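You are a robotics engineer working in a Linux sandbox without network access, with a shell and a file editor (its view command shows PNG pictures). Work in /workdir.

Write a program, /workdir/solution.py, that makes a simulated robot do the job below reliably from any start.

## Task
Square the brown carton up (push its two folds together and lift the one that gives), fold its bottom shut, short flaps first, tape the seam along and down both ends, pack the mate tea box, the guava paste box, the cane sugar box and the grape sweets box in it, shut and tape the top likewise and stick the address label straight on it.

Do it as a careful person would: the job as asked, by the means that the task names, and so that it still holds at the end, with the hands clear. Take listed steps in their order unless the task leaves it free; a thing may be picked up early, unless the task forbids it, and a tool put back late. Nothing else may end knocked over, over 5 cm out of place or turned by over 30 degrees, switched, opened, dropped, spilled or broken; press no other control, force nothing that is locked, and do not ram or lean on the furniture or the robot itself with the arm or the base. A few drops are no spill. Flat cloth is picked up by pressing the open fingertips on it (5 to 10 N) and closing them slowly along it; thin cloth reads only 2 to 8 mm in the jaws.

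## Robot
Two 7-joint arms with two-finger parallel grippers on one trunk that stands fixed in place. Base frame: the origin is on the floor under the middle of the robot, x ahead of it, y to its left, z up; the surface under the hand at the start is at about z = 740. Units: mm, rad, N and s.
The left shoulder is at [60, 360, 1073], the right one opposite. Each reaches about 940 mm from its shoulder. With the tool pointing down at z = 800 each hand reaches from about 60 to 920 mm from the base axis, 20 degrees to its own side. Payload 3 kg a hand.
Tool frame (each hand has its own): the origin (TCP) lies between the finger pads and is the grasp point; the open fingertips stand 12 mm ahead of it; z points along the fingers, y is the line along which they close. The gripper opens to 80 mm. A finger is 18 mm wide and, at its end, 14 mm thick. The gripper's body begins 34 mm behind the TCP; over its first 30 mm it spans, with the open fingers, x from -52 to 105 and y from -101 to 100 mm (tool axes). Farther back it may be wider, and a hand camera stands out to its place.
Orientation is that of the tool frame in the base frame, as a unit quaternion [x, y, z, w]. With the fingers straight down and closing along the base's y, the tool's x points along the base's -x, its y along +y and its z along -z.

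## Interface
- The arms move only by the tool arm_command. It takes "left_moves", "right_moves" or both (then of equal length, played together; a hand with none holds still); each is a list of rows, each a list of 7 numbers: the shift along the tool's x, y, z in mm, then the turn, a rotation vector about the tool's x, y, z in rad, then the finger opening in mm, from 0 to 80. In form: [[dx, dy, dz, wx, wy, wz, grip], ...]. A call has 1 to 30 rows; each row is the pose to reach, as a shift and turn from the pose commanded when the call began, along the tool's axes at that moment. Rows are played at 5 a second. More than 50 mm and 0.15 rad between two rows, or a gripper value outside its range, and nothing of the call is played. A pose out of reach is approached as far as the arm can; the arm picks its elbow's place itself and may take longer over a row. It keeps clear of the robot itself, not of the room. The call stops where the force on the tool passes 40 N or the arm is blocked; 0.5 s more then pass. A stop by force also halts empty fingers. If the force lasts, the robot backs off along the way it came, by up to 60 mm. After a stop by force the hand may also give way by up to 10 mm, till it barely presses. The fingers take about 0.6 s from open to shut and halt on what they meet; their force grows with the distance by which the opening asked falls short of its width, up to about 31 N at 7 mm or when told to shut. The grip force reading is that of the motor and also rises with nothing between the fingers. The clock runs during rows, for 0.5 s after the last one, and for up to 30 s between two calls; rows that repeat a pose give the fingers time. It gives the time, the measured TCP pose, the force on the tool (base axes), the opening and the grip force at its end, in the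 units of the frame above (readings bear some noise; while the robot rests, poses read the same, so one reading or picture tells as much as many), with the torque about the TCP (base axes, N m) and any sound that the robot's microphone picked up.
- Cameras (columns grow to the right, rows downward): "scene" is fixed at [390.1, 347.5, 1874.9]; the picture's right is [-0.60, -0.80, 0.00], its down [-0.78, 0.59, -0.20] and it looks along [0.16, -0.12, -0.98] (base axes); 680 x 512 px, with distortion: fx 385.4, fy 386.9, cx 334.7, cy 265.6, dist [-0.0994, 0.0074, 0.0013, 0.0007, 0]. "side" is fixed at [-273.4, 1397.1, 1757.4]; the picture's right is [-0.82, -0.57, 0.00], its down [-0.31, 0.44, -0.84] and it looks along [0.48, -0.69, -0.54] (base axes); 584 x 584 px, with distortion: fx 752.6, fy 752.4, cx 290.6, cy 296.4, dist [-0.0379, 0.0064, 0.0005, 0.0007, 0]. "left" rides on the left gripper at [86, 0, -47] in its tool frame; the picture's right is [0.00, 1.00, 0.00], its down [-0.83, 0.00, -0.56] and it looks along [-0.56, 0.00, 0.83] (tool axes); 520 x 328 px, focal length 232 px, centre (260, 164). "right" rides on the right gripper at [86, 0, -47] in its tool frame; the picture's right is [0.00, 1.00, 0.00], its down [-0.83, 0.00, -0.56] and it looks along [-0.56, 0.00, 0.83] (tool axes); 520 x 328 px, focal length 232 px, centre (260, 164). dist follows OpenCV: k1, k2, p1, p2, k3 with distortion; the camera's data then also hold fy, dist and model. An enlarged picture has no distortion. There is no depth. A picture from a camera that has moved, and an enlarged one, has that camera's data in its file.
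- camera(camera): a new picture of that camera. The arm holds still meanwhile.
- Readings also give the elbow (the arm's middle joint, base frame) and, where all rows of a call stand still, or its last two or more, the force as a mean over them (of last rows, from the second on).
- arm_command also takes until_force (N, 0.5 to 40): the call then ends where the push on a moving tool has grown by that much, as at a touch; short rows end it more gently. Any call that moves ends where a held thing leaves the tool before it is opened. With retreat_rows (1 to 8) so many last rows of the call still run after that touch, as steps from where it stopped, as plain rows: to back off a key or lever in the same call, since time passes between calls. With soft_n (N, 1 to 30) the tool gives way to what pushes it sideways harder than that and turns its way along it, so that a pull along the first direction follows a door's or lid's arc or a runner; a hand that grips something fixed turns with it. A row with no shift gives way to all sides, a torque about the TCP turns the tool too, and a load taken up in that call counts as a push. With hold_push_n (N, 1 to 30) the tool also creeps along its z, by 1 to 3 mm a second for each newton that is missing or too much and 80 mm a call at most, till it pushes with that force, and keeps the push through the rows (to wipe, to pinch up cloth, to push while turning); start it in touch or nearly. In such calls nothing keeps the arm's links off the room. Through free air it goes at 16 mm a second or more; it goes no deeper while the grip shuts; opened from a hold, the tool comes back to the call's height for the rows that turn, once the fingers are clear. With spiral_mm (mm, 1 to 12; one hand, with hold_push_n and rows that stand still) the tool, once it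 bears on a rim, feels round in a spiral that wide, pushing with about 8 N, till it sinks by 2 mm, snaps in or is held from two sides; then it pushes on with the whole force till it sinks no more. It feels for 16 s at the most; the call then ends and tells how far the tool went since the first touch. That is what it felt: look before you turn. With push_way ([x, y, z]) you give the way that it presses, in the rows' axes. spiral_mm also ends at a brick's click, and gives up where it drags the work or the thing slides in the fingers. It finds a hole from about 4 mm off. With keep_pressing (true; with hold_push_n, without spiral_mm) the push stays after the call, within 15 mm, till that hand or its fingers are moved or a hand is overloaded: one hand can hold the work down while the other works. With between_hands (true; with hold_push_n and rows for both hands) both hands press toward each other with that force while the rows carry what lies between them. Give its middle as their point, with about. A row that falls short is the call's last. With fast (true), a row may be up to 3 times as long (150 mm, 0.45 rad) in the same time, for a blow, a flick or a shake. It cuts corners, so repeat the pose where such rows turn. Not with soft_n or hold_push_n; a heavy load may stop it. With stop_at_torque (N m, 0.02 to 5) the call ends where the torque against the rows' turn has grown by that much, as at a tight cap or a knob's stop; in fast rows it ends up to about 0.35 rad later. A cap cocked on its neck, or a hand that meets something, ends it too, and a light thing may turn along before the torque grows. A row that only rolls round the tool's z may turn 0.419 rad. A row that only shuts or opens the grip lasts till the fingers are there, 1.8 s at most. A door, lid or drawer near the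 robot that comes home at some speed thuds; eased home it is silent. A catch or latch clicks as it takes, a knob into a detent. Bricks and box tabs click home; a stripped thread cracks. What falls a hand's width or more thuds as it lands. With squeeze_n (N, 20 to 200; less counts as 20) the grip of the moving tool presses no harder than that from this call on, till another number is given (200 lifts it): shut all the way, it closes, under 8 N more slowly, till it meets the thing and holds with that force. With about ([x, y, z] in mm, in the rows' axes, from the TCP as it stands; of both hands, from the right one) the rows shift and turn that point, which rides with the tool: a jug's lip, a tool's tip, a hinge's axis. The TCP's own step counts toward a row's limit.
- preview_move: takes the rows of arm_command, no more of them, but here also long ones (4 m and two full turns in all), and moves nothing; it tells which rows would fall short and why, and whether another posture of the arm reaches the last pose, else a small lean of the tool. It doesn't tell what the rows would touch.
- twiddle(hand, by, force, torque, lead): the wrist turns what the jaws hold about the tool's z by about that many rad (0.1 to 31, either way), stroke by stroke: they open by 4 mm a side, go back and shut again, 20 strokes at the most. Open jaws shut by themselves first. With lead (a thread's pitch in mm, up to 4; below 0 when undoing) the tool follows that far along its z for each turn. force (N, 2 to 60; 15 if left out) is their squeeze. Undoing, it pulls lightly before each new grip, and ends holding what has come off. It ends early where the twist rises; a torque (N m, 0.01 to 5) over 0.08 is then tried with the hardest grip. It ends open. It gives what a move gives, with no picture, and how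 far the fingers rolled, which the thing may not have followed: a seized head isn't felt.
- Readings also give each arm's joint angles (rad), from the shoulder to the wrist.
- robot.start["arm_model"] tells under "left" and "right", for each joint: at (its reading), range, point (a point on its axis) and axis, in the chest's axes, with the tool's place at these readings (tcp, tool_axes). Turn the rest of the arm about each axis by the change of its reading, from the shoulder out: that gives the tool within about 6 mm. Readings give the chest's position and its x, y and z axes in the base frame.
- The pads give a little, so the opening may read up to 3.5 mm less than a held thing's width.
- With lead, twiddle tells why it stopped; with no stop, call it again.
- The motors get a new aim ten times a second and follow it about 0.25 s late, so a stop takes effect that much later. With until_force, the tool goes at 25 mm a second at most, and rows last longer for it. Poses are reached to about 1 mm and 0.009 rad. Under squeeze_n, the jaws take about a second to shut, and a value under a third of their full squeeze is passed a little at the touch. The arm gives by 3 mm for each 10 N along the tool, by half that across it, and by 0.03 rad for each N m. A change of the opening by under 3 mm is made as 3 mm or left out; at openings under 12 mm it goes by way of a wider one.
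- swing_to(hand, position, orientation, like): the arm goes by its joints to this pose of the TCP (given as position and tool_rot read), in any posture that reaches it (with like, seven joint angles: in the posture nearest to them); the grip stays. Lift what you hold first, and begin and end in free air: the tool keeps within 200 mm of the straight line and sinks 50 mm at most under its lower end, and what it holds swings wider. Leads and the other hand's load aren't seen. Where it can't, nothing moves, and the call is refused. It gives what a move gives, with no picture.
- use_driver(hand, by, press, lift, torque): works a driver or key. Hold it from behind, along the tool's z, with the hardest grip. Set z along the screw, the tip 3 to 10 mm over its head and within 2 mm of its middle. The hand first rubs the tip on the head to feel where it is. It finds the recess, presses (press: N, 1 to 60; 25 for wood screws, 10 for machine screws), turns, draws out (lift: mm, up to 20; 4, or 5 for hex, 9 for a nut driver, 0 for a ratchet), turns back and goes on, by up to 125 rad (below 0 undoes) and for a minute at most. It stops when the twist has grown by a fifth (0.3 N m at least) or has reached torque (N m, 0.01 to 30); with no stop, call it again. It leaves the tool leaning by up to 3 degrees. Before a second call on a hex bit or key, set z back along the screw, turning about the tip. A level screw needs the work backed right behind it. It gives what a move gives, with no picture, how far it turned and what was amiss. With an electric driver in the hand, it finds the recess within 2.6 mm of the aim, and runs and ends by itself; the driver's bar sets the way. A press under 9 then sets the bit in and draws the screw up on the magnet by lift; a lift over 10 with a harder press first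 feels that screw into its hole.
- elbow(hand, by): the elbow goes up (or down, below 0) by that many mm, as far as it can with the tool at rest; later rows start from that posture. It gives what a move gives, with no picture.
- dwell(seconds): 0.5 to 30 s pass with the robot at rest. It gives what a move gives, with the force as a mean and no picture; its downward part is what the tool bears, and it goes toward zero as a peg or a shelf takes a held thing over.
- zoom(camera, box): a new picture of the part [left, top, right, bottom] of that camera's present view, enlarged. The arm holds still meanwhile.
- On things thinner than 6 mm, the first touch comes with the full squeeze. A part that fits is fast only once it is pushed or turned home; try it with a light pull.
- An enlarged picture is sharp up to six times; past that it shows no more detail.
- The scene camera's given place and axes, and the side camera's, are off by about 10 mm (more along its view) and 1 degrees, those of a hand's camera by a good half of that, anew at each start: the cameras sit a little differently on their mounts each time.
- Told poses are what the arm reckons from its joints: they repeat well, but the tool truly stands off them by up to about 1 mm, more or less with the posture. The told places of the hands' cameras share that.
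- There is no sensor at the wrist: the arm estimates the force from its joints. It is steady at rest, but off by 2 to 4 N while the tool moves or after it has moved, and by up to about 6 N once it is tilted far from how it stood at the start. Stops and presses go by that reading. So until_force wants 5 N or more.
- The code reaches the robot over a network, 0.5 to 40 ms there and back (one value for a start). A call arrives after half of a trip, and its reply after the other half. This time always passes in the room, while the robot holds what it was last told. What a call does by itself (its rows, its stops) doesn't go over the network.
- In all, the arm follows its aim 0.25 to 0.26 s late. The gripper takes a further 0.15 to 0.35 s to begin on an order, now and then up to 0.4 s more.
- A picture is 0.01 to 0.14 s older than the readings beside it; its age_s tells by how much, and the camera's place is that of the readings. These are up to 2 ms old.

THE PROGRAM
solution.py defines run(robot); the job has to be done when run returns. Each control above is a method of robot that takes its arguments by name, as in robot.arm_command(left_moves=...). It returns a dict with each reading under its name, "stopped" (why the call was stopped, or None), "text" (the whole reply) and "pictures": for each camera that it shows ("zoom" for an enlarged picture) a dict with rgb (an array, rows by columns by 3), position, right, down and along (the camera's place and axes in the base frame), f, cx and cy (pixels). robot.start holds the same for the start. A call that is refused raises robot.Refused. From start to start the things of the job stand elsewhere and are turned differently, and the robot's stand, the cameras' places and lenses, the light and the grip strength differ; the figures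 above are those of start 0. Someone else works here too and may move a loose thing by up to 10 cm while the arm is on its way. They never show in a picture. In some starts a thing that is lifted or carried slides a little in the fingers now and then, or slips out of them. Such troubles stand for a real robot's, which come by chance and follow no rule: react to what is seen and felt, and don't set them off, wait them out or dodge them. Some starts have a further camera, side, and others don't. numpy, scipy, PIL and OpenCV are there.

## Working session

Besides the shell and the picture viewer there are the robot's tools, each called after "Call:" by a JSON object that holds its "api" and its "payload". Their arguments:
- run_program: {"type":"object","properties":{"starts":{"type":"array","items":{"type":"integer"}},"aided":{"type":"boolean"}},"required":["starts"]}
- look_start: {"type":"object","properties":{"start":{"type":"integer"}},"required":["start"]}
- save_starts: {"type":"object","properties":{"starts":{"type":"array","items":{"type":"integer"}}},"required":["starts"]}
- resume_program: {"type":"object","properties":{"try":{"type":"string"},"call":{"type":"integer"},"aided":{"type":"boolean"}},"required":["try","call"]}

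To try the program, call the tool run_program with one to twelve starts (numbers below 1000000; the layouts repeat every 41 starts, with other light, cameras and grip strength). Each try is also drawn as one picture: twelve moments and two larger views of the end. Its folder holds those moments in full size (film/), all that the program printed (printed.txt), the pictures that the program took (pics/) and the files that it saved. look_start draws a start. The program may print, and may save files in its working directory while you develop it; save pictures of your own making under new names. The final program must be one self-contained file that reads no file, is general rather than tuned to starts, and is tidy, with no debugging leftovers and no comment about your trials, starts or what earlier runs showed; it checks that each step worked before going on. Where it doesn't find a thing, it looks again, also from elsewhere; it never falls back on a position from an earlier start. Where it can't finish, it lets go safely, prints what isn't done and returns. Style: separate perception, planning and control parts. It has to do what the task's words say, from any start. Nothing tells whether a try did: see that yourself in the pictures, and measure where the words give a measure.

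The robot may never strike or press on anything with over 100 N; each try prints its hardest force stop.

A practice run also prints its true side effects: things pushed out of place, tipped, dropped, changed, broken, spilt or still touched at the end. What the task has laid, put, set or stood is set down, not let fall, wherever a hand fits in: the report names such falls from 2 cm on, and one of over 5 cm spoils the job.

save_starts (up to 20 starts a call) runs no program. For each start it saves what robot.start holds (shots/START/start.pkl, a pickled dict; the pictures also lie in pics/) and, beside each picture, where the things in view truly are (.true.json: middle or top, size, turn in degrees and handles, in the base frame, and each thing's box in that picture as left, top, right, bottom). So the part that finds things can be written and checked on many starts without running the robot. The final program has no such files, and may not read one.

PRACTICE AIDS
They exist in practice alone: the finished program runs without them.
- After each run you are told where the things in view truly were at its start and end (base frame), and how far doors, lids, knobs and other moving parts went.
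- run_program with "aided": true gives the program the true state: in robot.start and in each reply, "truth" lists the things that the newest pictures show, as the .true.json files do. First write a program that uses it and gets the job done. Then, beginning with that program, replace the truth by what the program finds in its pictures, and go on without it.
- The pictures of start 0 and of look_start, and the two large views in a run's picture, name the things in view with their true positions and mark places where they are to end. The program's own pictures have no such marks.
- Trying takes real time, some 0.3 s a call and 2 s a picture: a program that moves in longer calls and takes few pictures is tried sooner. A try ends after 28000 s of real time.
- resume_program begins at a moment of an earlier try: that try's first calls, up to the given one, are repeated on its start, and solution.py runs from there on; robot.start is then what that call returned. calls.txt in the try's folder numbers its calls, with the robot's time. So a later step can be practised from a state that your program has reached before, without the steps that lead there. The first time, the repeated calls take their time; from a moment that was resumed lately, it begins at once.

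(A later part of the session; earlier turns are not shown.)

```bash
cd /workdir; cat src/10_geometry.py src/20_shapes.py; cat dev/ov.py dev/ld.py dev/lg.sh
```

```text
# ======================================================================== geometry

X, Y, Z = np.eye(3)


def vec(*values):
    return np.array(values, float)


def unit(v):
    return np.asarray(v, float) / np.linalg.norm(v)


def sin(degrees):
    return np.sin(np.radians(degrees))


def cos(degrees):
    return np.cos(np.radians(degrees))


def wrap(degrees, period=360.0):
    return (degrees + period / 2) % period - period / 2


def azimuth(v):
    return np.degrees(np.arctan2(v[1], v[0]))


def turn(axis, degrees):
    """Rotation matrix about a unit axis."""
    return cv2.Rodrigues(np.asarray(axis, float) * np.radians(degrees))[0]


def frame(rotation=None, origin=(0, 0, 0)):
    m = np.eye(4)
    if rotation is not None:
        m[:3, :3] = rotation
    m[:3, 3] = origin
    return m


def planar(x, y, yaw, z=0.0):
    return frame(turn(Z, yaw), (x, y, z))


def yaw_of(pose):
    return azimuth(pose[:3, 0])


def inverse(pose):
    return frame(pose[:3, :3].T, -pose[:3, :3].T @ pose[:3, 3])


def carry(pose, points):
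    """Points given in a frame, expressed in that frame's parent."""
    return np.asarray(points, float) @ pose[:3, :3].T + pose[:3, 3]


def shifted(pose, by):
    return frame(pose[:3, :3], pose[:3, 3] + by)


def raised(pose, by):
    return shifted(pose, by * Z)


def at_height(pose, z):
    return raised(pose, z - pose[2, 3])


def backed(pose, by):
    """A tool pose drawn back along its fingers."""
    return shifted(pose, -by * pose[:3, 2])


def rotation_vector(matrix):
    return Rotation.from_matrix(matrix).as_rotvec()


def blend(a, b, share):
    step = rotation_vector(a[:3, :3].T @ b[:3, :3]) * share
    return frame(a[:3, :3] @ cv2.Rodrigues(step)[0], a[:3, 3] + (b[:3, 3] - a[:3, 3]) * share)


def apart(a, b):
    """Distance and angle between two poses."""
    angle = np.linalg.norm(rotation_vector(a[:3, :3].T @ b[:3, :3]))
    return np.linalg.norm(a[:3, 3] - b[:3, 3]), np.degrees(angle)


def grid(xs, ys, zs):
    return np.array(list(itertools.product(xs, ys, zs)), float)


def corners(size):
    return grid(*[(-s / 2, s / 2) for s in size])


def pointing_down(heading, lean=0.0, roll=0.0):
    """Tool orientation with the fingers down and the camera toward `heading`.

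    `lean` tips the hand's top toward the camera's side, `roll` tips it to the left of that side.
    """
    return turn(Z, heading) @ turn(Y, lean) @ turn(X, 180 - roll)


# ======================================================================== shapes
# A shape is a list of convex prisms, each an array of its lower and its upper ring of corners.

BOARD = 3.6                      # thickness of the carton's board
LONG, SHORT = 220.0, 150.0       # inner length and width of the carton
DEPTH = 121.0                    # between the creases of the long flaps
STEP = 4.0                       # the short flaps are creased this much deeper
FLAP = 76.0
HALF_LONG, HALF_SHORT = LONG / 2 + BOARD, SHORT / 2 + BOARD
CARTON_FLOOR = TABLE + BOARD

BOXES = {                        # colour and size, in the order of packing
    'mate tea box': ('green', (100.0, 56.0, 38.0)),
    'guava paste box': ('red', (95.0, 54.0, 34.0)),
    'cane sugar box': ('yellow', (90.0, 52.0, 30.0)),
    'grape sweets box': ('purple', (95.0, 50.0, 32.0)),
}

# The tape gun's frame: x from the middle of the handle toward the roller, y toward the roll.
GUN_HEIGHT = 58.0
GUN_ROLLER = vec(235, -33, 0)
GUN_ROLL = vec(129.5, 26, 0)
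GUN_TAIL = -60.0
GUN_HANDLE_WIDTH = 22.0
GUN_GRIP = frame(pointing_down(180), (59, 0, 2))     # the tool on the handle

# The label's frame: x from its free end toward the feeder.
LABEL = (114.0, 76.0, 0.4)
LABEL_HEIGHT = 75.0

TIP = 10.0                       # from the tool's origin to the fingertips
FINGER = vec(18, 14)             # width and thickness at the tip


def block(size, centre=(0, 0, 0)):
    ring = vec((-1, -1, 0), (1, -1, 0), (1, 1, 0), (-1, 1, 0))
    return np.stack([ring - Z, ring + Z]) * np.asarray(size) / 2 + centre


def span(x, y, z):
    """A block between two limits along each axis."""
    limits = vec(x, y, z)
    return block(np.ptp(limits, axis=1), limits.mean(axis=1))


def drum(radius, height, centre, sides=16):
    angles = np.arange(sides) * 360 / sides
    ring = radius * np.c_[cos(angles), sin(angles), np.zeros(sides)]
    return np.stack([ring - Z * height / 2, ring + Z * height / 2]) + centre


def placed(pose, shape):
    return [carry(pose, prism) for prism in shape]


def edge_points(prism, count):
    """Points along all edges of a prism, as an array of edges by points."""
    lower, upper = prism
    starts = np.concatenate([lower, upper, lower])
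    ends = np.concatenate([np.roll(lower, 1, 0), np.roll(upper, 1, 0), upper])
    return starts[:, None] + (ends - starts)[:, None] * np.linspace(0, 1, count)[:, None]


def outline(shape, count=5):
    return np.concatenate([edge_points(prism, count).reshape(-1, 3) for prism in shape])


def gun_shape():
    return [span((GUN_TAIL, 70), (-11, 11), (-15, 15)), drum(55, 50, GUN_ROLL),
            span((70, 247), (-46, 0), (-GUN_HEIGHT / 2, GUN_HEIGHT / 2))]


def gun_red_shape():
    return [span((GUN_TAIL, 71), (-11, 11), (-14, 14)), drum(37, 1, GUN_ROLL + 27 * Z, 24)]


def feeder_shape():
    return [span((-34, 86), (-59, 59), (-LABEL_HEIGHT, 0)), block(LABEL)]


def own_shape(name):
    """The shape of a loose thing in its own frame."""
    return gun_shape() if name == 'gun' else feeder_shape() if name == 'label' else [block(BOXES[name][1])]


def finger_shape(opening):
    """Both fingers, in the tool's frame."""
    inner = opening / 2
    prisms = []
    for side in (1, -1):
        ring = vec((-9, 0, 0), (9, 0, 0), (9, side, 0), (-9, side, 0))
        prisms.append(np.stack([ring * (1, 14, 1) + (0, side * inner, TIP),
                                ring * (1.2, 26, 1) + (0, side * inner, -34)]))
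    return prisms


def hand_body_shape():
    """The gripper's body, its plug, its camera and the wrist, in the tool's frame."""
    return [span((-20, 20), (-102, 102), (-100, -34)), span((-55, -20), (-17, 17), (-88, -50)),
            span((20, 112), (-17, 17), (-90, -55)), drum(48, 150, (0, 0, -175), 8)]


@dataclass
class Carton:
    """The squared carton.

    Its frame lies in its middle, with y along the long walls and z toward the end being worked on.
    Flaps are listed for the sides +x, -x, +y and -y: 0 is in line with the wall, 90 is shut.
    """
    frame: np.ndarray
    skew: float = 0.0
    flaps: tuple = (0, 0, 0, 0)
    other_flaps: tuple = (0, 0, 0, 0)

    def shape(self):
        slant = vec(cos(self.skew), sin(self.skew), 0)
        sides = [(SHORT / 2 * slant, Y, LONG, DEPTH / 2), (-SHORT / 2 * slant, -Y, LONG, DEPTH / 2),
                 (LONG / 2 * Y, -slant, SHORT, DEPTH / 2 - STEP), (-LONG / 2 * Y, slant, SHORT, DEPTH / 2 - STEP)]
        prisms = []
        for (middle, along, length, reach), flap, other in zip(sides, self.flaps, self.other_flaps):
            wall = frame(np.c_[np.cross(along, Z), along, Z], middle)
            prisms.append(carry(wall, span((0, BOARD), (-length / 2, length / 2), (-reach, reach))))
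            for end, angle in ((1, flap), (-1, other)):
                hinge = wall @ frame(turn(Y, -end * angle), (BOARD / 2, 0, end * reach))
                prisms.append(carry(hinge, block((BOARD, length - 4, FLAP), (0, 0, end * FLAP / 2))))
        return placed(self.frame, prisms)

    def moved(self, dx, dy, yaw):
        pose = frame(turn(Z, yaw) @ self.frame[:3, :3], self.frame[:3, 3] + (dx, dy, 0))
        return replace(self, frame=pose)

    @property
    def standing(self):
        return self.frame[2, 2] > 0.7

    @property
    def ground(self):
        """A level frame on the floor under the carton, with y along the long walls."""
        return planar(*self.frame[:2, 3], azimuth(self.frame[:3, 1]) - 90)

    @property
    def crease(self):
        """For a standing carton: the height of the upper long flaps' creases."""
        return self.frame[2, 3] + DEPTH / 2


OPEN, SHUT = (0, 0, 0, 0), (90, 90, 90, 90)
FLAT = -88.0                     # the skew of the flat carton


def standing_carton(x, y, yaw, shut_below, flaps=OPEN):
    height = TABLE + DEPTH / 2 + (BOARD / 2 if shut_below else FLAP)
    return Carton(planar(x, y, yaw, height), 0.0, flaps, SHUT if shut_below else OPEN)


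def lying_carton(x, y, yaw, skew=0.0, shut_behind=False):
    """The carton on a long wall; `yaw` is the way from the worked end to the other one."""
    pose = planar(x, y, yaw, TABLE + SHORT / 2 * cos(skew) + BOARD) @ frame(turn(Y, -90))
    return Carton(pose, skew, OPEN, SHUT if shut_behind else OPEN)




# ---------------- dev overlay
import pickle, zlib, base64, sys, time, traceback
from PIL import Image
np.set_printoptions(precision=1, suppress=True, linewidth=250)
class D: n = 0; truth = {}; job = None; f = open('log.txt', 'w'); states = {}; k = 0; stop_after = None; fits = []
def log(*a): print(*a, file=D.f, flush=True)
def tstate():
    t = D.truth; c = t.get('brown carton')
    if not c: return ''
    fl = ' '.join('%s=%.0f' % (k.split()[2][0] + k.split()[3][0], v['now']) for k, v in sorted(t.items()) if 'flap' in k and abs(v.get('now', 0)) > 3)
    w = t.get('brown carton left wall', {}).get('now', -1)
    return 'C%s y%.0f t%.0f w%.0f %s' % (np.round(c['centre']).astype(int), c['yaw'], c.get('tilt', 0), w, fl)
_call = Arms.call
def call(s, control, **a):
    try: r = _call(s, control, **a)
    except s.robot.Refused as e:
        D.n += 1; log('#%d REFUSED %s %s' % (D.n, control, e)); raise
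    D.n += 1
    tr = r.get('truth')
    if tr is not None:
        if isinstance(tr, dict): tr = tr.get('things', [])
        new = {o['name']: o for o in tr}
        for k, o in new.items():
            old = D.truth.get(k)
            if old and not k.startswith('brown') and 'centre' in o and np.linalg.norm(np.subtract(o['centre'], old['centre'])) > 3 and min(np.linalg.norm(s.pose(h)[:3, 3] - o['centre']) for h in HANDS) > 130:
                log('   MOVED', k, old['centre'], o['centre'], o['yaw'])
        D.truth.update(new)
    fr = [f.name for f in traceback.extract_stack()[:-1] if f.name not in ('call', '<lambda>', '<listcomp>', 'move', 'run', 'picture', '<module>', 'wrapped', 'work', 'go', '_run_code', 'attempt')][-2:]
    if control == 'preview_move':
        if 'fall short' in r['text']: log('#%d preview' % D.n, r['text'][:260].replace(chr(10), ' '))
        return r
    if control in ('camera', 'zoom'): log('#%d cam %s' % (D.n, a['camera'])); return r
    hs = [h for h in HANDS if h + '_moves' in a or a.get('hand') == h] or HANDS
    ex = [l for l in r['text'].splitlines() if l.startswith('heard') or 'out of reach' in l or 'fell short' in l]
    g = D.truth.get('red tape gun')
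    if g and tr is not None and 'red tape gun' in new and s.opening['right'] == 0 and 15 < s.width('right') < 30:
        a_, b_ = carry(inverse(s.pose('right')), [g['handles'][0], g['centre']]); d_ = b_ - a_; dr = np.arctan2(d_[2], -d_[0])
        ex.insert(0, 'GUN droop %.0f dx %.0f dz %.0f f%.0f' % (np.degrees(dr), 59 - a_[0] * np.cos(dr) + a_[2] * np.sin(dr), a_[2] * np.cos(dr) + a_[0] * np.sin(dr) - 2, r['right_grip_force']))
    if 'grip_gently' in fr: ex.append('f%.1f' % r['left_grip_force'])
    log('#%d %.0fs %s%s' % (D.n, r['clock'], '/'.join(fr), '' if control == 'arm_command' else ' ' + control), *['%s%s F%s w%.0f%s' % (h[0].upper(), s.pose(h)[:3, 3].round().astype(int), s.force(h), s.width(h), ' q%s' % s.joints(h) if fr[-1] in ('travel', 'swing', 'bring', 'raise_elbow') else '') for h in hs], '|', tstate(), r['stopped'] or '', *[e[:200] for e in ex])
    return r
Arms.call = call
_ra = Arms.resume_aim
def resume_aim(s, *hands):
    for h in hands:
        d, a = apart(s.aim[h], s.pose(h))
        if d > 1.8 or a > .8: log('   sync', h, s.pose(h)[:3, 3] - s.aim[h][:3, 3], '%.1f' % a)
    _ra(s, *hands)
Arms.resume_aim = resume_aim
def true_carton():
    t = D.truth; c = t.get('brown carton')
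    return c
def sheet(views, shape, name):
    ims = []
    for v in views[-4:]:
        im = v.rgb.astype(np.uint8).copy()
        if shape is not None:
            m = v.silhouette(shape); im[(m - cv2.erode(m, np.ones((3, 3), np.uint8))) > 0] = (255, 255, 0)
        ims.append(im)
    Image.fromarray(np.hstack(ims)).save('v%03d_%s.jpg' % (D.n, name), quality=88)
_fit_carton = fit_carton
def fit_carton(views, guess, reaches=(14, 10, 6, 4, 3, 2)):
    c, f = _fit_carton(views, guess, reaches)
    front = min((carry(c.frame, (sx * (SHORT / 2 * cos(c.skew) + BOARD / 2), sx * SHORT / 2 * sin(c.skew), 0)) for sx in (1, -1)), key=lambda p: np.linalg.norm(p - D.truth['brown carton']['centre'])) if 'brown carton' in D.truth else 0
    err = '' if 'brown carton' not in D.truth else 'err%s %.1f' % (front - D.truth['brown carton']['centre'], wrap(yaw_of(c.ground) - D.truth['brown carton']['yaw'] - 90, 180))
    log('   carton', place_of(c.ground), 'skew %.1f' % c.skew, np.array(c.flaps), 'sup %.2f/%d' % (f.support, f.length), 'moved', f.values[:3], err, '|', tstate())
    sheet(views, c.shape(), 'carton'); D.fits.append((D.n, guess, [(v.rgb.astype(np.uint8), v.told, v.focal, v.centre, v.clear > .5, v.lens) for v in views] if len(views) < 5 else None, dict(D.truth)))
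    return c, f
_locate = locate
def locate(views, colour, shape, z, guess, *a, **k):
    pose, f = _locate(views, colour, shape, z, guess, *a, **k); err = ''
    if D.truth:
        key = lambda o: o['handles'][0] if o['name'] == 'red tape gun' else o['centre']
        o = min((o for o in D.truth.values() if 'centre' in o and not o['name'].startswith('brown')), key=lambda o: np.linalg.norm(pose[:2, 3] - key(o)[:2]))
        err = '%s err%s %.1f' % (o['name'], pose[:2, 3] - key(o)[:2], wrap(yaw_of(pose) - o['yaw'], 90))
    log('   locate', colour, f.values, 'score %.2f' % (guess[3] if len(guess) > 3 else 0), 'sup %.2f/%d' % (f.support, f.length), err)
    if len(views) < 5: sheet(views, placed(pose, shape), colour)
    return pose, f
def logged(name, show=lambda r: r):
    f = globals()[name]
    def g(*a, **k):
        r = f(*a, **k); log('   %s ->' % name, show(r)); return r
    globals()[name] = g
logged('find_box_inside', lambda r: r if r is None else r[:3, 3]); logged('is_taped'); logged('find_label_on', lambda r: r if r is None else place_of(r))
_fgs = find_gun_seat
def find_gun_seat(view, tool):
    r = _fgs(view, tool); log('   seat', r[:3, 3], np.degrees(rotation_vector(r[:3, :3]))[1].round(1)); sheet([view], placed(tool @ inverse(GUN_GRIP @ r), gun_red_shape()[:1]), 'seat'); return r
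logged('plan_box_drag', lambda p: (p[2][:3, 3], p[3][:3, 3], p[2][:3, 2]))
_shows_inside = shows_inside
def shows_inside(views, name, carton):
    inside = inside_points(carton)
    log('   inside', name, {c: '%.3f' % share_of(views, c, inside) for c, _ in BOXES.values()}, [(k[:4], np.round(carry(inverse(carton.ground), D.truth[k]['centre'])).astype(int).tolist(), round(wrap(D.truth[k]['yaw'] - yaw_of(carton.ground), 180)), D.truth[k].get('tilt')) for k in BOXES if k in D.job.lifted and k in D.truth])
    D.fits.append((-D.n, carton, [(v.rgb.astype(np.uint8), v.told, v.focal, v.centre, v.clear > .5, v.lens) for v in views], dict(D.truth)))
    o = D.truth[name]; log('   shows', _shows_inside(views, name, carton)); return bool(np.all(np.abs(carry(inverse(carton.ground), o['centre'])[:2]) < (75, 110))) if globals().get('CHEAT') else _shows_inside(views, name, carton)
_ga = Job.gun_angle
def ga(s, kind, f):
    r = _ga(s, kind, f); log('   angle', kind, '%.0f' % r, 'of', gun_angles(kind, s.arms.strength('right'))); return r
Job.gun_angle = ga
_steps = Job.steps
def snapshot(job, index):
    own = {k: v for k, v in vars(job).items() if k not in ('arms', 'mover', 'room', 'eyes', 'outcomes')}
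    c = job.carton
    S = dict(own=own, room=vars(job.room), lenses={h: (l.error, l.cast) for h, l in job.eyes.lenses.items()}, carton=c and vars(c), aim=job.arms.aim, opening=job.arms.opening, height=job.mover.height, index=index, n=D.n, truth=D.truth, model=D.model)
    D.states[index] = zlib.compress(pickle.dumps(S)); pickle.dump(D.states, open('states.pkl', 'wb'))
def steps(job):
    D.job = job; out = []; first = 0
    if 'RESUME' in globals():
        S = D.S; first = globals().get('FIRST', S['index']); vars(job).update({k: v for k, v in S['own'].items() if k != 'doubts'}); vars(job.room).update(S['room'])
        for h, (e, c) in S['lenses'].items(): job.eyes.lenses[h].error, job.eyes.lenses[h].cast = e, c
        job.eyes.carton = S['carton'] and Carton(**S['carton']); job.arms.aim, job.arms.opening, job.mover.height, D.n, D.truth = S['aim'], S['opening'], S['height'], S['n'], S['truth']
    def wrap_step(i, name, step):
        def wrapped():
            if i not in D.states: snapshot(job, i)
            log('== %d %s (after call %d)' % (i, name, D.n))
            try: return step()
            except Setback as e:
                log('   SETBACK', e); D.k += 1
                if D.k >= globals().get('MAX_SETBACKS', 99): print('%s: %s' % (name, e)); raise Quit()
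                raise
        return wrapped
    return [(name, wrap_step(i, name, step)) for i, (name, step) in enumerate(_steps(job))][first:globals().get('LAST', 98) + 1]
Job.steps = steps
class Quit(BaseException): pass
_run = run
def run(robot):
    if 'RESUME' in globals():
        D.S = pickle.loads(zlib.decompress(base64.b64decode(RESUME))); robot.start.update(D.S['model'])
    D.model = {k: robot.start[k] for k in ('arm_model', 'chest axes', 'chest position')}
    tr = robot.start.get('truth')
    if tr: D.truth.update({o['name']: o for o in (tr.get('things') if isinstance(tr, dict) else tr)})
    try: _run(robot)
    except Quit: pass
    finally:
        open('fits.pkl', 'wb').write(zlib.compress(pickle.dumps([(n, vars(g), vs and [(cv2.imencode('.png', v[0])[1], *v[1:5], vars(v[5])) for v in vs], t) for n, g, vs, t in D.fits]), 1))
        log('END', D.n, tstate())
import glob,pickle,sys,time
sys.path.insert(0,'/workdir/dev')
exec(''.join(open(f).read() for f in sorted(glob.glob('/workdir/src/*.py'))))
from viz import hcat,vcat,save
np.set_printoptions(precision=1,suppress=True,linewidth=200)
#!/bin/bash
# lg.sh run [from-step [to-step]] : the dev log, without camera lines
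d=/workdir/runs/$1; [ -d $d ] || d=$(ls -d /workdir/runs/$1* | head -1); awk -v a=${2:-0} -v b=${3:-${2:-99}} '/^== /{k=$2} k>=a&&k<=b' $d/log.txt | grep -v ' cam ' | sed 's/  */ /g; s/\[ /[/g; s/ \]/]/g' | { [ -n "$Q" ] && cat || sed 's/ q\[[^]]*\]//g'; } | cut -c1-${W:-230}
```

```bash
cd /workdir; cat src/40_planning.py src/42_moves.py
```

```text
# ======================================================================== planning

def distance_to(shape, points):
    """A lower bound of each point's distance from a shape; negative inside it."""
    nearest = np.full(len(points), np.inf)
    for lower, upper in shape:
        axis, sides = upper[0] - lower[0], np.roll(lower, -1, 0) - lower
        normals = np.vstack([np.cross(sides, axis), axis, -axis])
        anchors = np.vstack([lower, upper[0], lower[0]])
        normals *= np.sign(np.sum(normals * (anchors - (lower + upper).mean(0) / 2), 1))[:, None]
        normals /= np.linalg.norm(normals, axis=1)[:, None]
        nearest = np.minimum(nearest, np.max(points @ normals.T - np.sum(normals * anchors, 1), axis=1))
    return nearest


def hand_points(poses, opening):
    points = np.vstack([outline(finger_shape(opening), 4), outline(hand_body_shape(), 7)])
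    return np.vstack([carry(pose, points) for pose in poses])


class Room:
    """The table and what stands on it, the carton aside."""

    CELL = 5.0

    def __init__(self):
        self.things = {}
        self.top = self.relief = None

    def shapes(self, without=()):
        return [prism for name, pose in self.things.items() if name not in without
                for prism in placed(pose, own_shape(name))]

    def _cells(self, image, points):
        return lookup(image.astype(np.float32), (points[:, 1::-1] - AREA[::-1, 0]) / self.CELL)

    def on_table(self, points):
        return self._cells(self.top, points) > 0.5

    def gaps(self, points, without=(), more=()):
        gaps = distance_to(self.shapes(without) + list(more), points)
        if self.relief is not None:
            relief = self._cells(cv2.dilate(self.relief, np.ones((3, 3))), points)
            gaps = np.minimum(gaps, np.where(relief > 1, 0.6 * (points[:, 2] - TABLE - relief), np.inf))
        return gaps

    def clearance(self, points, without=(), more=()):
        return self.gaps(points, without, more).min()


def densified(poses, step=70.0, angle=25.0):
    dense = [poses[0]]
    for a, b in zip(poses, poses[1:]):
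        count = int(np.max(apart(a, b) / vec(step, angle))) + 1
        dense += [blend(a, b, (i + 1) / count) for i in range(count)]
    return dense


class Arm:
    """The kinematics of one arm."""

    # Postures to begin a search from: fingers down, toward the other hand, and ahead in two ways.
    SEEDS = ((0.2, 0.3, 0, 1.9, 0, 1), (0.4, 0.4, -0.3, 2.1, 1.4, 1.3),
             (1.1, 0.6, 0, 2.1, -2, 1.4), (0.4, 0, 0.1, 2.5, -2.6, 1))

    def __init__(self, model, chest, side):
        self.side = side
        self.at, self.limits = np.array(model['at']), np.array(model['range'])
        self.points = carry(chest, model['point'])
        self.axes = np.array([chest[:3, :3] @ unit(axis) for axis in model['axis']])
        self.tool = chest @ frame(Rotation.from_matrix(np.transpose(model['tool_axes'])).as_matrix(), model['tcp'])

    def forward(self, joints):
        """The tool's pose, and each joint's axis and a point on it."""
        rotation, offset = np.eye(3), np.zeros(3)
        axes, points = np.empty((2, 7, 3))
        for i, angle in enumerate(joints - self.at):
            axes[i], points[i] = rotation @ self.axes[i], rotation @ self.points[i] + offset
            rotation = rotation @ cv2.Rodrigues(self.axes[i] * angle)[0]
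            offset = points[i] - rotation @ self.points[i]
        return frame(rotation, offset) @ self.tool, axes, points

    def solve(self, goal, joints):
        """Joint angles near the given ones that reach a pose, or None."""
        middle, half = self.limits.mean(1), np.ptp(self.limits, axis=1) / 2
        for step in range(50):
            tool, axes, points = self.forward(joints)
            error = np.r_[(goal[:3, 3] - tool[:3, 3]) / 300, cv2.Rodrigues(goal[:3, :3] @ tool[:3, :3].T)[0].ravel()]
            if step > 3 and np.abs(error).max() < 0.003:
                return joints
            jacobian = np.vstack([np.cross(axes, tool[:3, 3] - points).T / 300, axes.T])
            used = (joints - middle) / half
            freedom = jacobian.T * np.clip(8 * (1 - np.abs(used)), 0.03, 1)[:, None]
            undo = freedom @ np.linalg.inv(jacobian @ freedom + 5e-4 * np.eye(6))
            ease = -0.12 * used ** 7 * (step < 25)
            change = undo @ (error - jacobian @ ease) + ease
            joints = np.clip(joints + change * min(1, 0.4 / (np.abs(change).max() + 1e-9)), *self.limits.T)
        return None

    def follow(self, poses, joints):
        """The joint angles along a path, or None if the arm cannot stay on it."""
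        track = []
        for pose in densified(poses):
            joints = self.solve(pose, joints)
            if joints is None or track and np.abs(joints - track[-1]).max() > 1.2:
                return None
            track.append(joints)
        return np.array(track)

    def arc(self, ends, postures):
        """The poses between two ends as the joints turn evenly, in postures near the given ones; [] if there are none."""
        first, last = (self.solve(pose, joints) for pose, joints in zip(ends, postures))
        if first is None or last is None:
            return []
        count = 2 + int(np.abs(last - first).max() / 0.35)
        return [ends[0], *(self.forward(joints)[0] for joints in np.linspace(first, last, count + 1)[1:-1]), ends[1]]

    def comfort(self, track, room, more=()):
        """High when the joints keep off their ends, the elbow is up and out, the links clear and the shoulder untwisted."""
        if track is None:
            return -np.inf
        spare = min((track - self.limits[:, 0]).min(), (self.limits[:, 1] - track).min(), track[:, 3].min() - 0.5)
        points = np.array([self.forward(joints)[2] for joints in track])
        elbow, wrist, last = points[:, 3], points[:, 5], points[:, 6]
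        links = np.vstack([elbow, (elbow + wrist) / 2, wrist, last])
        gap = min(room.clearance(links, more=more), links[:, 2].min() - TABLE) - 55
        return (min(spare, 0.3) + min(gap, 25) / 100 + (elbow[:, 2].min() - 1300) / 2000
                + min((self.side * elbow[:, 1]).min() - 250, 0) / 700 + min(1.3 - np.abs(track[:, [0, 2]]).max(), 0) / 4)

    def best_track(self, poses, room, more=()):
        """The most comfortable way to follow a path: its comfort and its joint angles."""
        starts = []
        for seed, roll in itertools.product(self.SEEDS, (-2.4, -0.8, 0.8)):
            joints = self.solve(poses[0], vec(*seed, roll))
            if joints is not None and all(np.abs(joints - other).max() > 0.5 for other in starts):
                starts.append(joints)
        tracks = [self.follow(poses, joints) for joints in starts] + [None]
        return max(((self.comfort(track, room, more), track) for track in tracks), key=lambda pair: pair[0])


def fingertips(rotation, point):
    """The tool pose that has the middle of its fingertips at a point."""
    return frame(rotation, point - TIP * rotation[:, 2])


def touching(rotation, point, normal, opening, gap=0.0):
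    """The tool pose whose fingertips stand over a point and, with their nearest corner, at its plane."""
    half = opening / 2 + FINGER[1]
    nearest = np.min(corners((FINGER[0], 2 * half, 0)) @ rotation.T @ normal)
    return fingertips(rotation, point + normal * (gap - nearest))


def watching(hand, x, y, z):
    """A pose from which a hand's camera looks at a place from that hand's own side."""
    return frame(pointing_down(90 * SIDE[hand], -4), (x - 20, y + 190 * SIDE[hand], z))


def survey_poses(hand):
    stations = ((540, 340, 180, -10), (600, 400, 90, -15), (640, 300, 20, -20), (600, 320, 90, -40), (580, 200, 90, -4))
    return [frame(pointing_down(SIDE[hand] * heading, lean), (x, SIDE[hand] * y, 1130)) for x, y, heading, lean in stations]


class Squaring:
    """Pushing the flat carton's folds together, so that it opens as a diamond on its lower crease.

    The `leading` hand has the fold of the lower long wall, the `trailing` hand the other one.
    """

    # opening of the carton, lift of the lower long wall, lean of the two hands, push
    STAGES = ((6, 0, 4.5, 4.5, 32), (12, 0, 5, 5, 28), (20, 2, 6, 5, 22), (30, 6, 8, 4, 18), (45, 14, 10, 2, 14),
              (60, 22, 13, 0, 0), (75, 28, 16, 0, 0), (90, 34, 20, 0, 0), (105, 39, 26, -3, 0),
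              (115, 42, 32, -5, 0), (125, 44, 38, -5, 0), (133, 46, 43, -5, 0))
    RETURN = ((110, 40, 30, -3), (95, 34, 24, 0), (88, 22, 25, 0), (86, 11, 28, 0))
    OPENING = 30
    PLACES = (0, -20, 20, -35, 35)     # along the folds

    def __init__(self, carton, along):
        self.base = carton.ground @ frame(origin=(along, -LONG / 2 - SHORT / 2 * sin(carton.skew), TABLE + 4))
        self.leading, self.trailing = HANDS if self.base[1, 1] > 0 else HANDS[::-1]
        opened = 90 + carton.skew
        self.beginning = (opened, 0, 4.5, 4.5)
        self.stages = [(angle, lift * np.interp(angle - opened, (0, 2 * opened), (0, 1)), *rest)
                       for angle, lift, *rest in self.STAGES if angle > opened + 3]

    def poses(self, opened, lift, lead_lean, trail_lean, press=0.0):
        lead = LONG * vec(0, cos(lift), sin(lift))
        trail = SHORT * vec(0, -cos(opened - lift), sin(opened - lift))
        out = unit(lead - trail) * (BOARD * sin(opened / 2) - press)
        poses = {}
        for hand, fold, rotation, below in ((self.leading, lead + out, pointing_down(90, lead_lean), min(1 + 2 * lift, 6)),
                                            (self.trailing, trail - out, pointing_down(-90, -trail_lean), min(7 + lift, 10))):
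            poses[hand] = self.base @ fingertips(rotation, fold + FINGER[0] / 2 * rotation[:, 0] + below * rotation[:, 2])
        return poses

    def hover(self, height):
        """The hands beside the folds, not yet touching."""
        poses = self.poses(*self.beginning, press=-6)
        return {hand: raised(pose, height + (hand == self.trailing) * 0.5) for hand, pose in poses.items()}

    def leaving(self, press):
        """The leading finger lets its fold slide down; then both hands draw away."""
        last = self.poses(*self.RETURN[-1], press)
        out = self.base[:3, 1]
        return [{self.leading: shifted(backed(last[self.leading], back), aside * out),
                 self.trailing: shifted(last[self.trailing], -away * out)} for back, aside, away in ((0, 14, 12), (25, 14, 35))]

    def path(self, hand):
        stages = [stage[:4] for stage in self.stages[::-2][::-1]] + list(self.RETURN)
        return [self.hover(60)[hand], self.hover(0)[hand]] + [self.poses(*stage)[hand] for stage in stages]

    def clearance(self, room):
        return min(room.clearance(hand_points(self.path(hand), self.OPENING)) for hand in HANDS)

    def result(self, skew):
        """The carton as it lies afterward, if it keeps that skew."""
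        centre = carry(self.base, (0, LONG / 2 + SHORT / 2 * sin(skew), 0))
        return lying_carton(*centre[:2], yaw_of(self.base), skew)


def plan_squaring(carton, room):
    """The place along the folds at which the hands have the most room."""
    return max((Squaring(carton, along) for along in Squaring.PLACES),
               key=lambda plan: min(plan.clearance(room), 8))


def plan_drag(carton, room):
    """The shortest shift of the flat carton that leaves the hands room at its folds."""
    own = outline(carton.shape(), 12)
    hands = [np.vstack([hand_points(Squaring(carton, along).path(hand)[1:4], Squaring.OPENING) for hand in HANDS])
             for along in Squaring.PLACES[::3] + Squaring.PLACES[-1:]]
    feet, at_first = carry(carton.ground, grid((-70, 70), (-110, 110), (0,))), min(room.clearance(own), 4)

    def merit(shift):
        if not room.on_table(feet + shift).all():
            return -np.inf
        swept = room.clearance(np.vstack([own + shift / 2, own + shift]))
        return (min(max(room.clearance(points + shift) for points in hands), 8) - np.linalg.norm(shift) / 40
                + 3 * min(swept - at_first, 0))

    coarse = max(grid(range(-120, 41, 20), range(-45, 46, 15), (0,)), key=merit)
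    return max(coarse + grid((-10, 0, 10), (-8, -4, 0, 4, 8), (0,)), key=merit)


def carried(carton, goal, room, steps=8):
    """Frames that take a carton to a goal, low over the table and clear of what stands on it."""
    own = carry(inverse(carton.frame), outline(carton.shape(), 4))
    frames = []
    for share in np.linspace(0, 1, steps + 1):
        pose = blend(carton.frame, goal, share)
        pose = raised(pose, TABLE + 30 - carry(pose, own)[:, 2].min())
        while 0 < share < 1 and room.clearance(carry(pose, own)) < 18 and pose[2, 3] < TABLE + 300:
            pose = raised(pose, 15)
        frames.append(pose)
    for i in range(1, steps):
        frames[i] = at_height(frames[i], max(frames[i][2, 3], frames[i - 1][2, 3] - 25, frames[i + 1][2, 3] - 25))
    return frames


@dataclass
class Carry:
    hand: str
    grasp: np.ndarray
    path: list
    goal: Carton


def plan_stand_up(carton, spot, room, arms):
    """Pinch the upper long flap of the lying carton and stand it at the spot, that flap's end up."""
    goal = standing_carton(*spot, carton.other_flaps == SHUT)
    options = []
    for hand, slant, along, roll in itertools.product(HANDS, (0, -25, 25, -45, 45), (0, -45, 45), (90, -90)):
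        rotation = turn(X, slant) @ pointing_down(roll)
        own = frame(rotation, (SHORT / 2 * cos(carton.skew) + BOARD / 2, SHORT / 2 * sin(carton.skew) + along,
                               DEPTH / 2 + FLAP - 22 * cos(slant)))
        options.append((abs(slant) / 300 + abs(along) / 900, hand, own))
    frames = carried(carton, goal.frame, room)
    best, best_merit = None, -np.inf
    for penalty, hand, own in sorted(options, key=lambda option: option[0]):
        if best_merit > 0.5 - penalty:
            break
        grasp = carton.frame @ own
        path = [pose @ own for pose in frames] + [goal.frame @ own]
        approach = [raised(backed(grasp, 55), 150), backed(grasp, 55), grasp]
        gap = room.clearance(hand_points(approach + path, 50))
        comfort, _ = arms[hand].best_track(approach + path[::2] + path[-1:], room)
        if comfort + min(gap - 10, 0) / 30 - penalty > best_merit:
            best, best_merit = Carry(hand, grasp, path, goal), comfort + min(gap - 10, 0) / 30 - penalty
    if best is None:
        raise Setback('no arm can stand the carton up from where it lies')
    return best


def short_flap_poses(carton, angle, gap=0.0):
    """Both shut hands on the short flaps; they begin at the sharp corners, which squares the carton."""
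    radius = np.interp(angle, (0, 60, 90, 120, 150), (55, 50, 40, 32, 30))
    lean, twist = np.interp(angle, (0, 60, 110, 150), (50, 40, 22, 10)), np.interp(angle, (60, 100), (10, 22))
    aside = np.interp(angle, (20, 60), (np.clip(2 * carton.skew, -15, 15), 0))
    poses = {}
    for hand, side in SIDE.items():
        crease = vec(side * aside, side * (LONG + BOARD) / 2, carton.crease - STEP)
        up, out = vec(0, -side * sin(angle), cos(angle)), vec(0, side * cos(angle), sin(angle))
        rotation = pointing_down(180 - side * twist, 0, -side * lean)
        poses[hand] = carton.ground @ touching(rotation, crease + radius * up, out, 0, BOARD / 2 + gap)
    return poses


LONG_FLAP_SIDE = {'left': 1, 'right': -1}     # the left hand takes the far flap, the right one the near flap
STAGGER = 40.0                                # each hand works this far to its own side


def long_flap_poses(carton, angle, gap=0.0):
    """Both hands outside the long flaps: against the edge of one that leans out, else on its face."""
    poses = {}
    for hand, side in LONG_FLAP_SIDE.items():
        rotation = pointing_down(90 - 90 * side, np.interp(angle, (0, 60), (0, 5 if side > 0 else 28)))
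        crease = vec(side * (SHORT + BOARD) / 2, side * STAGGER, carton.crease)
        up, out = vec(-side * sin(angle), 0, cos(angle)), vec(side * cos(angle), 0, sin(angle))
        if angle < 0:
            edge = crease + FLAP * up + (FINGER[0] / 2 + BOARD / 2 + gap) * side * X
            pose = fingertips(rotation, edge - 16 * Z)
        else:
            radius = np.interp(angle, (0, 30, 50, 70, 88), (58, 52, 48, 42, 38))
            pose = touching(rotation, crease + radius * up, out, 80, BOARD / 2 + gap)
        poses[hand] = carton.ground @ pose
    return poses


def spreading_poses(carton, angle, gap=0.0):
    """Both open hands inside the long flaps, side by side, bending them outward."""
    poses = {}
    for hand, side in LONG_FLAP_SIDE.items():
        crease = vec(side * SHORT / 2, side * STAGGER, carton.crease)
        up, inward = vec(side * sin(angle), 0, cos(angle)), vec(-side * cos(angle), 0, sin(angle))
        rotation = pointing_down(90 - 90 * side, 0 if side > 0 else 15)
        poses[hand] = carton.ground @ touching(rotation, crease + 56 * up, inward, 80, BOARD / 2 + gap)
    return poses


HOLDING_OPENING = 72


def holding_pose(carton, along, lean, height):
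    """The left hand astride the seam, its fingertips at a height over the shut flaps."""
    return carton.ground @ fingertips(pointing_down(90, lean), vec(0, along, carton.crease + 2 + height))


def gun_grasp(gun, room, more=()):
    """The grasp on the gun's handle, leaning no more than the things beside it ask for."""
    grasps = [gun @ GUN_GRIP @ frame(turn(X, lean)) for lean in (0, 6, -6, 12, -12)]
    return max(grasps, key=lambda grasp: min(room.clearance(hand_points([grasp], 50), ['gun'], more), 6))


def lifting_path(gun, pitch=30.0, gap=1.0):
    """Raise the gun's tail first: while the gun is level enough to sag, the table is just under its nose."""
    own = outline(gun_shape(), 2)
    poses = [gun @ frame(turn(Y, angle), (-2.2 * angle, 0, 0)) for angle in np.linspace(10, pitch, 4)]
    return [raised(pose @ GUN_GRIP, TABLE + gap - carry(pose, own)[:, 2].min()) for pose in poses]


# Weak fingers let a level gun sag, and a push across the gun prises them open. So the weaker they are,
# the more steeply they lift it and the more squarely they hold it to the carton's ends.
GUN_ANGLES = {'pitch': (50, 30), 'right end': (62, 32), 'left end': (-87, -75)}


def gun_angles(kind, strength):
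    """The angle that suits a grip of some strength, then easier ones down to that for a strong grip."""
    weak, strong = GUN_ANGLES[kind]
    wanted = np.interp(strength, (18, 25), (weak, strong))
    return np.linspace(wanted, strong, 1 + int(np.ceil(abs(wanted - strong) / 6)))


def taping_pose(carton, along, height, slant):
    """The gun's roller over the seam, at a height from the shut flaps; it leads the hand by `slant`."""
    forward = vec(0, sin(slant), -cos(slant))
    rotation = np.c_[forward, np.cross(-X, forward), -X]
    roller = vec(0, along, carton.crease + 2 + height)
    return carton.ground @ frame(rotation, roller - rotation @ GUN_ROLLER) @ GUN_GRIP


def taping_course(carton):
    """The main poses of the taping."""
    end = HALF_LONG
    stations = ((-end - 40, -20, 32), (-end - 20, -45, 32), (-end, 17, 15), (end - 9, 8, -20),
                (end + 16, 6, -75), (end + 2, -48, -75), (end + 30, 60, -50), (0, 70, -20))
    return [taping_pose(carton, *station) for station in stations]


class Tipping:
    """Laying the carton on its far wall, squeezed between both hands at its ends."""

    OPENING = 36

    def __init__(self, carton):
        self.carton = carton
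        self.goal = lying_carton(*carry(carton.ground, (max(12, 585 - carton.frame[0, 3]), 0, 0))[:2],
                                 yaw_of(carton.ground), shut_behind=True)

    def hands(self, pose, gap):
        poses = {}
        for hand, side in SIDE.items():
            rotation = turn(Y, 62) @ np.c_[-Z, side * X, -side * Y] @ turn(Y, -6)
            poses[hand] = pose @ touching(rotation, vec(28 - HALF_SHORT, side * HALF_LONG, DEPTH / 2 - 36),
                                          side * Y, self.OPENING, gap)
        return poses

    def frames(self):
        own = carry(inverse(self.carton.frame), outline(self.carton.shape(), 2))
        end = self.goal.frame @ frame(turn(Y, 180))
        frames = [blend(self.carton.frame, end, share) for share in np.linspace(0, 1, 10)]
        return [raised(pose, TABLE + 14 - carry(pose, own)[:, 2].min()) for pose in frames] + [end]


PACKING_LEAN = 26.0              # lets the hand's camera pass over the near wall


def box_grasps(name, pose, rolls=(0,)):
    """The grasps across a box, with the hand leaning away from its camera.

    A hand that is rolled to one side reaches farther; the box then comes round between the closing fingers.
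    """
    top, fingers = BOXES[name][1][2] / 2, outline(finger_shape(80), 2)
    grasps = [pose @ planar(0, 0, heading) @ frame(pointing_down(0, -lean, roll), (6, 0, top - 3 - abs(roll) / 3))
              for roll in rolls for lean in (PACKING_LEAN, 18) for heading in (0, 180)]
    return [raised(grasp, max(TABLE + 2 - carry(grasp, fingers)[:, 2].min(), 0)) for grasp in grasps]


def picking_gap(name, grasp, room, carton):
    return room.clearance(hand_points([raised(grasp, rise) for rise in (0, 55, 110)], 80), [name], carton.shape())


def plan_box_pick(name, box, room, carton, arm):
    """The way to a box, and on into the carton if that needs no change of posture; None without room or reach."""
    def rated(grasp):
        pick = [raised(grasp, 55), grasp]
        onward = [at_height(grasp, carton.crease + 150), *reaching_path(carton, 0, TABLE + 50)[::4]]
        gap = picking_gap(name, grasp, room, carton)
        return [(min(gap, 6) / 10 + 2 * grasp[2, 2] + arm.best_track(path, room, carton.shape())[0] - penalty, path)
                for path, penalty in ((pick + onward, 0), (pick, 0.35)) if gap > 0]

    for roll in (0, 8, 16, 24):
        options = [option for grasp in box_grasps(name, box, {roll, -roll}) for option in rated(grasp)]
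        merit, path = max(options, key=lambda option: option[0], default=(-np.inf, None))
        if merit > -np.inf:
            return path
    return None


def box_shifts(name, room, carton, arm):
    """The shifts over the table, shortest first, that take a box to a place where it can be grasped."""
    box = room.things[name]
    rim = outline(placed(box, own_shape(name)), 8)
    for shift in sorted(grid(range(-160, 161, 20), range(-160, 161, 20), [0]), key=np.linalg.norm)[1:]:
        gaps = [room.clearance(rim + share * shift, [name], carton.shape()) for share in np.linspace(0, 1, 9)]
        goal = shifted(box, shift)
        if (min(gaps) > min(gaps[0] - 1, 4) and room.on_table(rim + 1.2 * shift).all()
                and max(picking_gap(name, grasp, room, carton) for grasp in box_grasps(name, goal)) > 15
                and plan_box_pick(name, goal, room, carton, arm)):
            yield shift


def plan_box_drag(name, room, carton, arm):
    """The way of shut fingertips that press on a box and drag it to where it can be grasped."""
    top = room.things[name][:3, 3] + BOXES[name][1][2] / 2 * Z
    for shift in itertools.islice(box_shifts(name, room, carton, arm), 3):
        for lean, heading in itertools.product((0, -15, 15, -30, 30, 45), range(0, 360, 30)):
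            press = touching(pointing_down(heading, lean), top, Z, 0, -2)
            path = [raised(press, 50), raised(press, 6), press, shifted(press, shift), shifted(press, shift + 50 * Z)]
            swept = hand_points(densified([raised(press, 120)] + path, 40), 0)
            if room.clearance(swept, [name], carton.shape()) > 6 and arm.best_track(path, room, carton.shape())[0] > 0:
                return path
    raise Setback(f'there is no way to get at the {name}')


def box_in_hand(box, grasp):
    """How a box sits in the hand once its sides lie flat against the pads."""
    seen = inverse(grasp) @ box
    across = seen[:3, 1] * np.sign(seen[1, 1])
    return frame(cv2.Rodrigues(np.cross(across, Y))[0]) @ seen


def inside_pose(carton, roll, z):
    """The hand in the carton, which its body all but fills; each degree of roll swings the fingers 1 mm along y."""
    rotation = turn(X, -roll) @ pointing_down(0, -PACKING_LEAN)
    return carton.ground @ planar(0, 0, 180) @ frame(rotation, (18, 67 * rotation[1, 2], z))


def reaching_path(carton, roll, z):
    """The hand's way down into the carton, to a height or till its camera nears the flap."""
    stations = ((0, carton.crease + 150), (0, carton.crease + 60), (0, max(carton.crease - 6, z + 25)),
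                (roll, z + 20), (roll, max(z, TABLE + 41)))
    return [inside_pose(carton, *station) for station in stations]


def packing_path(carton, name, in_hand, roll, floor):
    """The way down that leaves a box standing at the height `floor`."""
    lowest = carry(inside_pose(carton, roll, 0) @ in_hand, corners(BOXES[name][1]))[:, 2].min()
    return reaching_path(carton, roll, floor - lowest)


def nudging_path(carton, end):
    """The shut fingers go down beside a box; opening, they will slide it to that end of the carton."""
    stations = ((-9 * end, TABLE + 85), (-9 * end, TABLE + 75), (-9 * end, TABLE + 45), (0, TABLE + 41))
    return [inside_pose(carton, *station) for station in stations]


def peering_pose(carton, z):
    """The left hand's camera straight over the carton."""
    return carton.ground @ frame(pointing_down(90, -20), (0, -62, z))


LABEL_PITCH = 52.0               # how far the fingers that take the label point down
LABEL_BITE = 11.0
LABEL_OPENING = 30


def label_rotation(camera):
    """Fingers ahead along x and down, one above the other, with the camera to the left (1) or right (-1)."""
    return turn(Y, LABEL_PITCH) @ np.c_[camera * Y, camera * Z, X]


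def peeling_path(label, camera):
    """Hook the lower finger under the label's free end, bend that end up to the fingers' slope, and peel."""
    rotation, third = label_rotation(camera), LABEL[0] / 3
    ahead, up = rotation[:, 2], camera * rotation[:, 1]
    end = vec(-LABEL[0] / 2, 0, 0)
    hook = end + LABEL_BITE * ahead + (LABEL_OPENING / 2 - 4) * up
    pinch = end + third * X - (third - LABEL_BITE) * ahead
    points = [hook - 60 * ahead, hook - 25 * ahead, hook, pinch, pinch + (0, 0, 40), pinch + (-10, 0, 135)]
    return [label @ fingertips(rotation, point) for point in points]


LABEL_PLACE = vec(-35, 0, 0)     # the label's middle on the carton's top


def laying_path(carton, camera):
    """Touch the hanging end of the label down, then lay the rest back along the seam."""
    rotation = turn(Z, 90) @ label_rotation(camera)
    stations = ((170, 190), (47, 150), (47, 100), (46, 80), (68, 58), (82, 39), (88, 26))
    return [carton.ground @ fingertips(rotation, LABEL_PLACE + (0, LABEL[0] / 2 - back, carton.crease + 2 + height))
            for back, height in stations]


def taping_yaw(y):
    """How a carton at this y has to be turned for the right arm to reach both of its ends with the gun."""
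    return (y - 15) / 9


def plan_spot(room):
    """Where the carton stands for the work: in easy reach, and out of the way of all that is picked up."""
    picks = [[hand_points([grasp], 80) for grasp in box_grasps(name, room.things[name])] for name in BOXES]
    picks.append([hand_points([gun_grasp(room.things['gun'], room)], 50)])

    def merit(spot):
        carton = standing_carton(*spot, True, (-55, -55, 0, 0))
        bulk = placed(carton.ground, [span((-HALF_SHORT, HALF_SHORT), (-HALF_LONG, HALF_LONG), (TABLE, TABLE + 220)),
                                      span((-140, 140), (-110, 110), (carton.crease, carton.crease + 50))])
        feet = carry(carton.ground, grid((-HALF_SHORT - 8, HALF_SHORT), (-HALF_LONG, HALF_LONG), (0,)))
        gaps = [room.clearance(outline(bulk, 12)), room.clearance(hand_points([long_flap_poses(carton, -60, 8)['left']], 80))]
        gaps += [max(distance_to(bulk, points).min() for points in options) for options in picks]
        return (np.minimum(gaps, 25).sum() + 3 * np.minimum(gaps, 8).sum() - 300 * np.sum(~room.on_table(feet))
                - abs(spot[0] - 575) / 4 - abs(spot[1] - 15) / 8)

    return max((vec(x, y, taping_yaw(y)) for x in range(545, 666, 15) for y in range(-75, 61, 15)), key=merit)
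```

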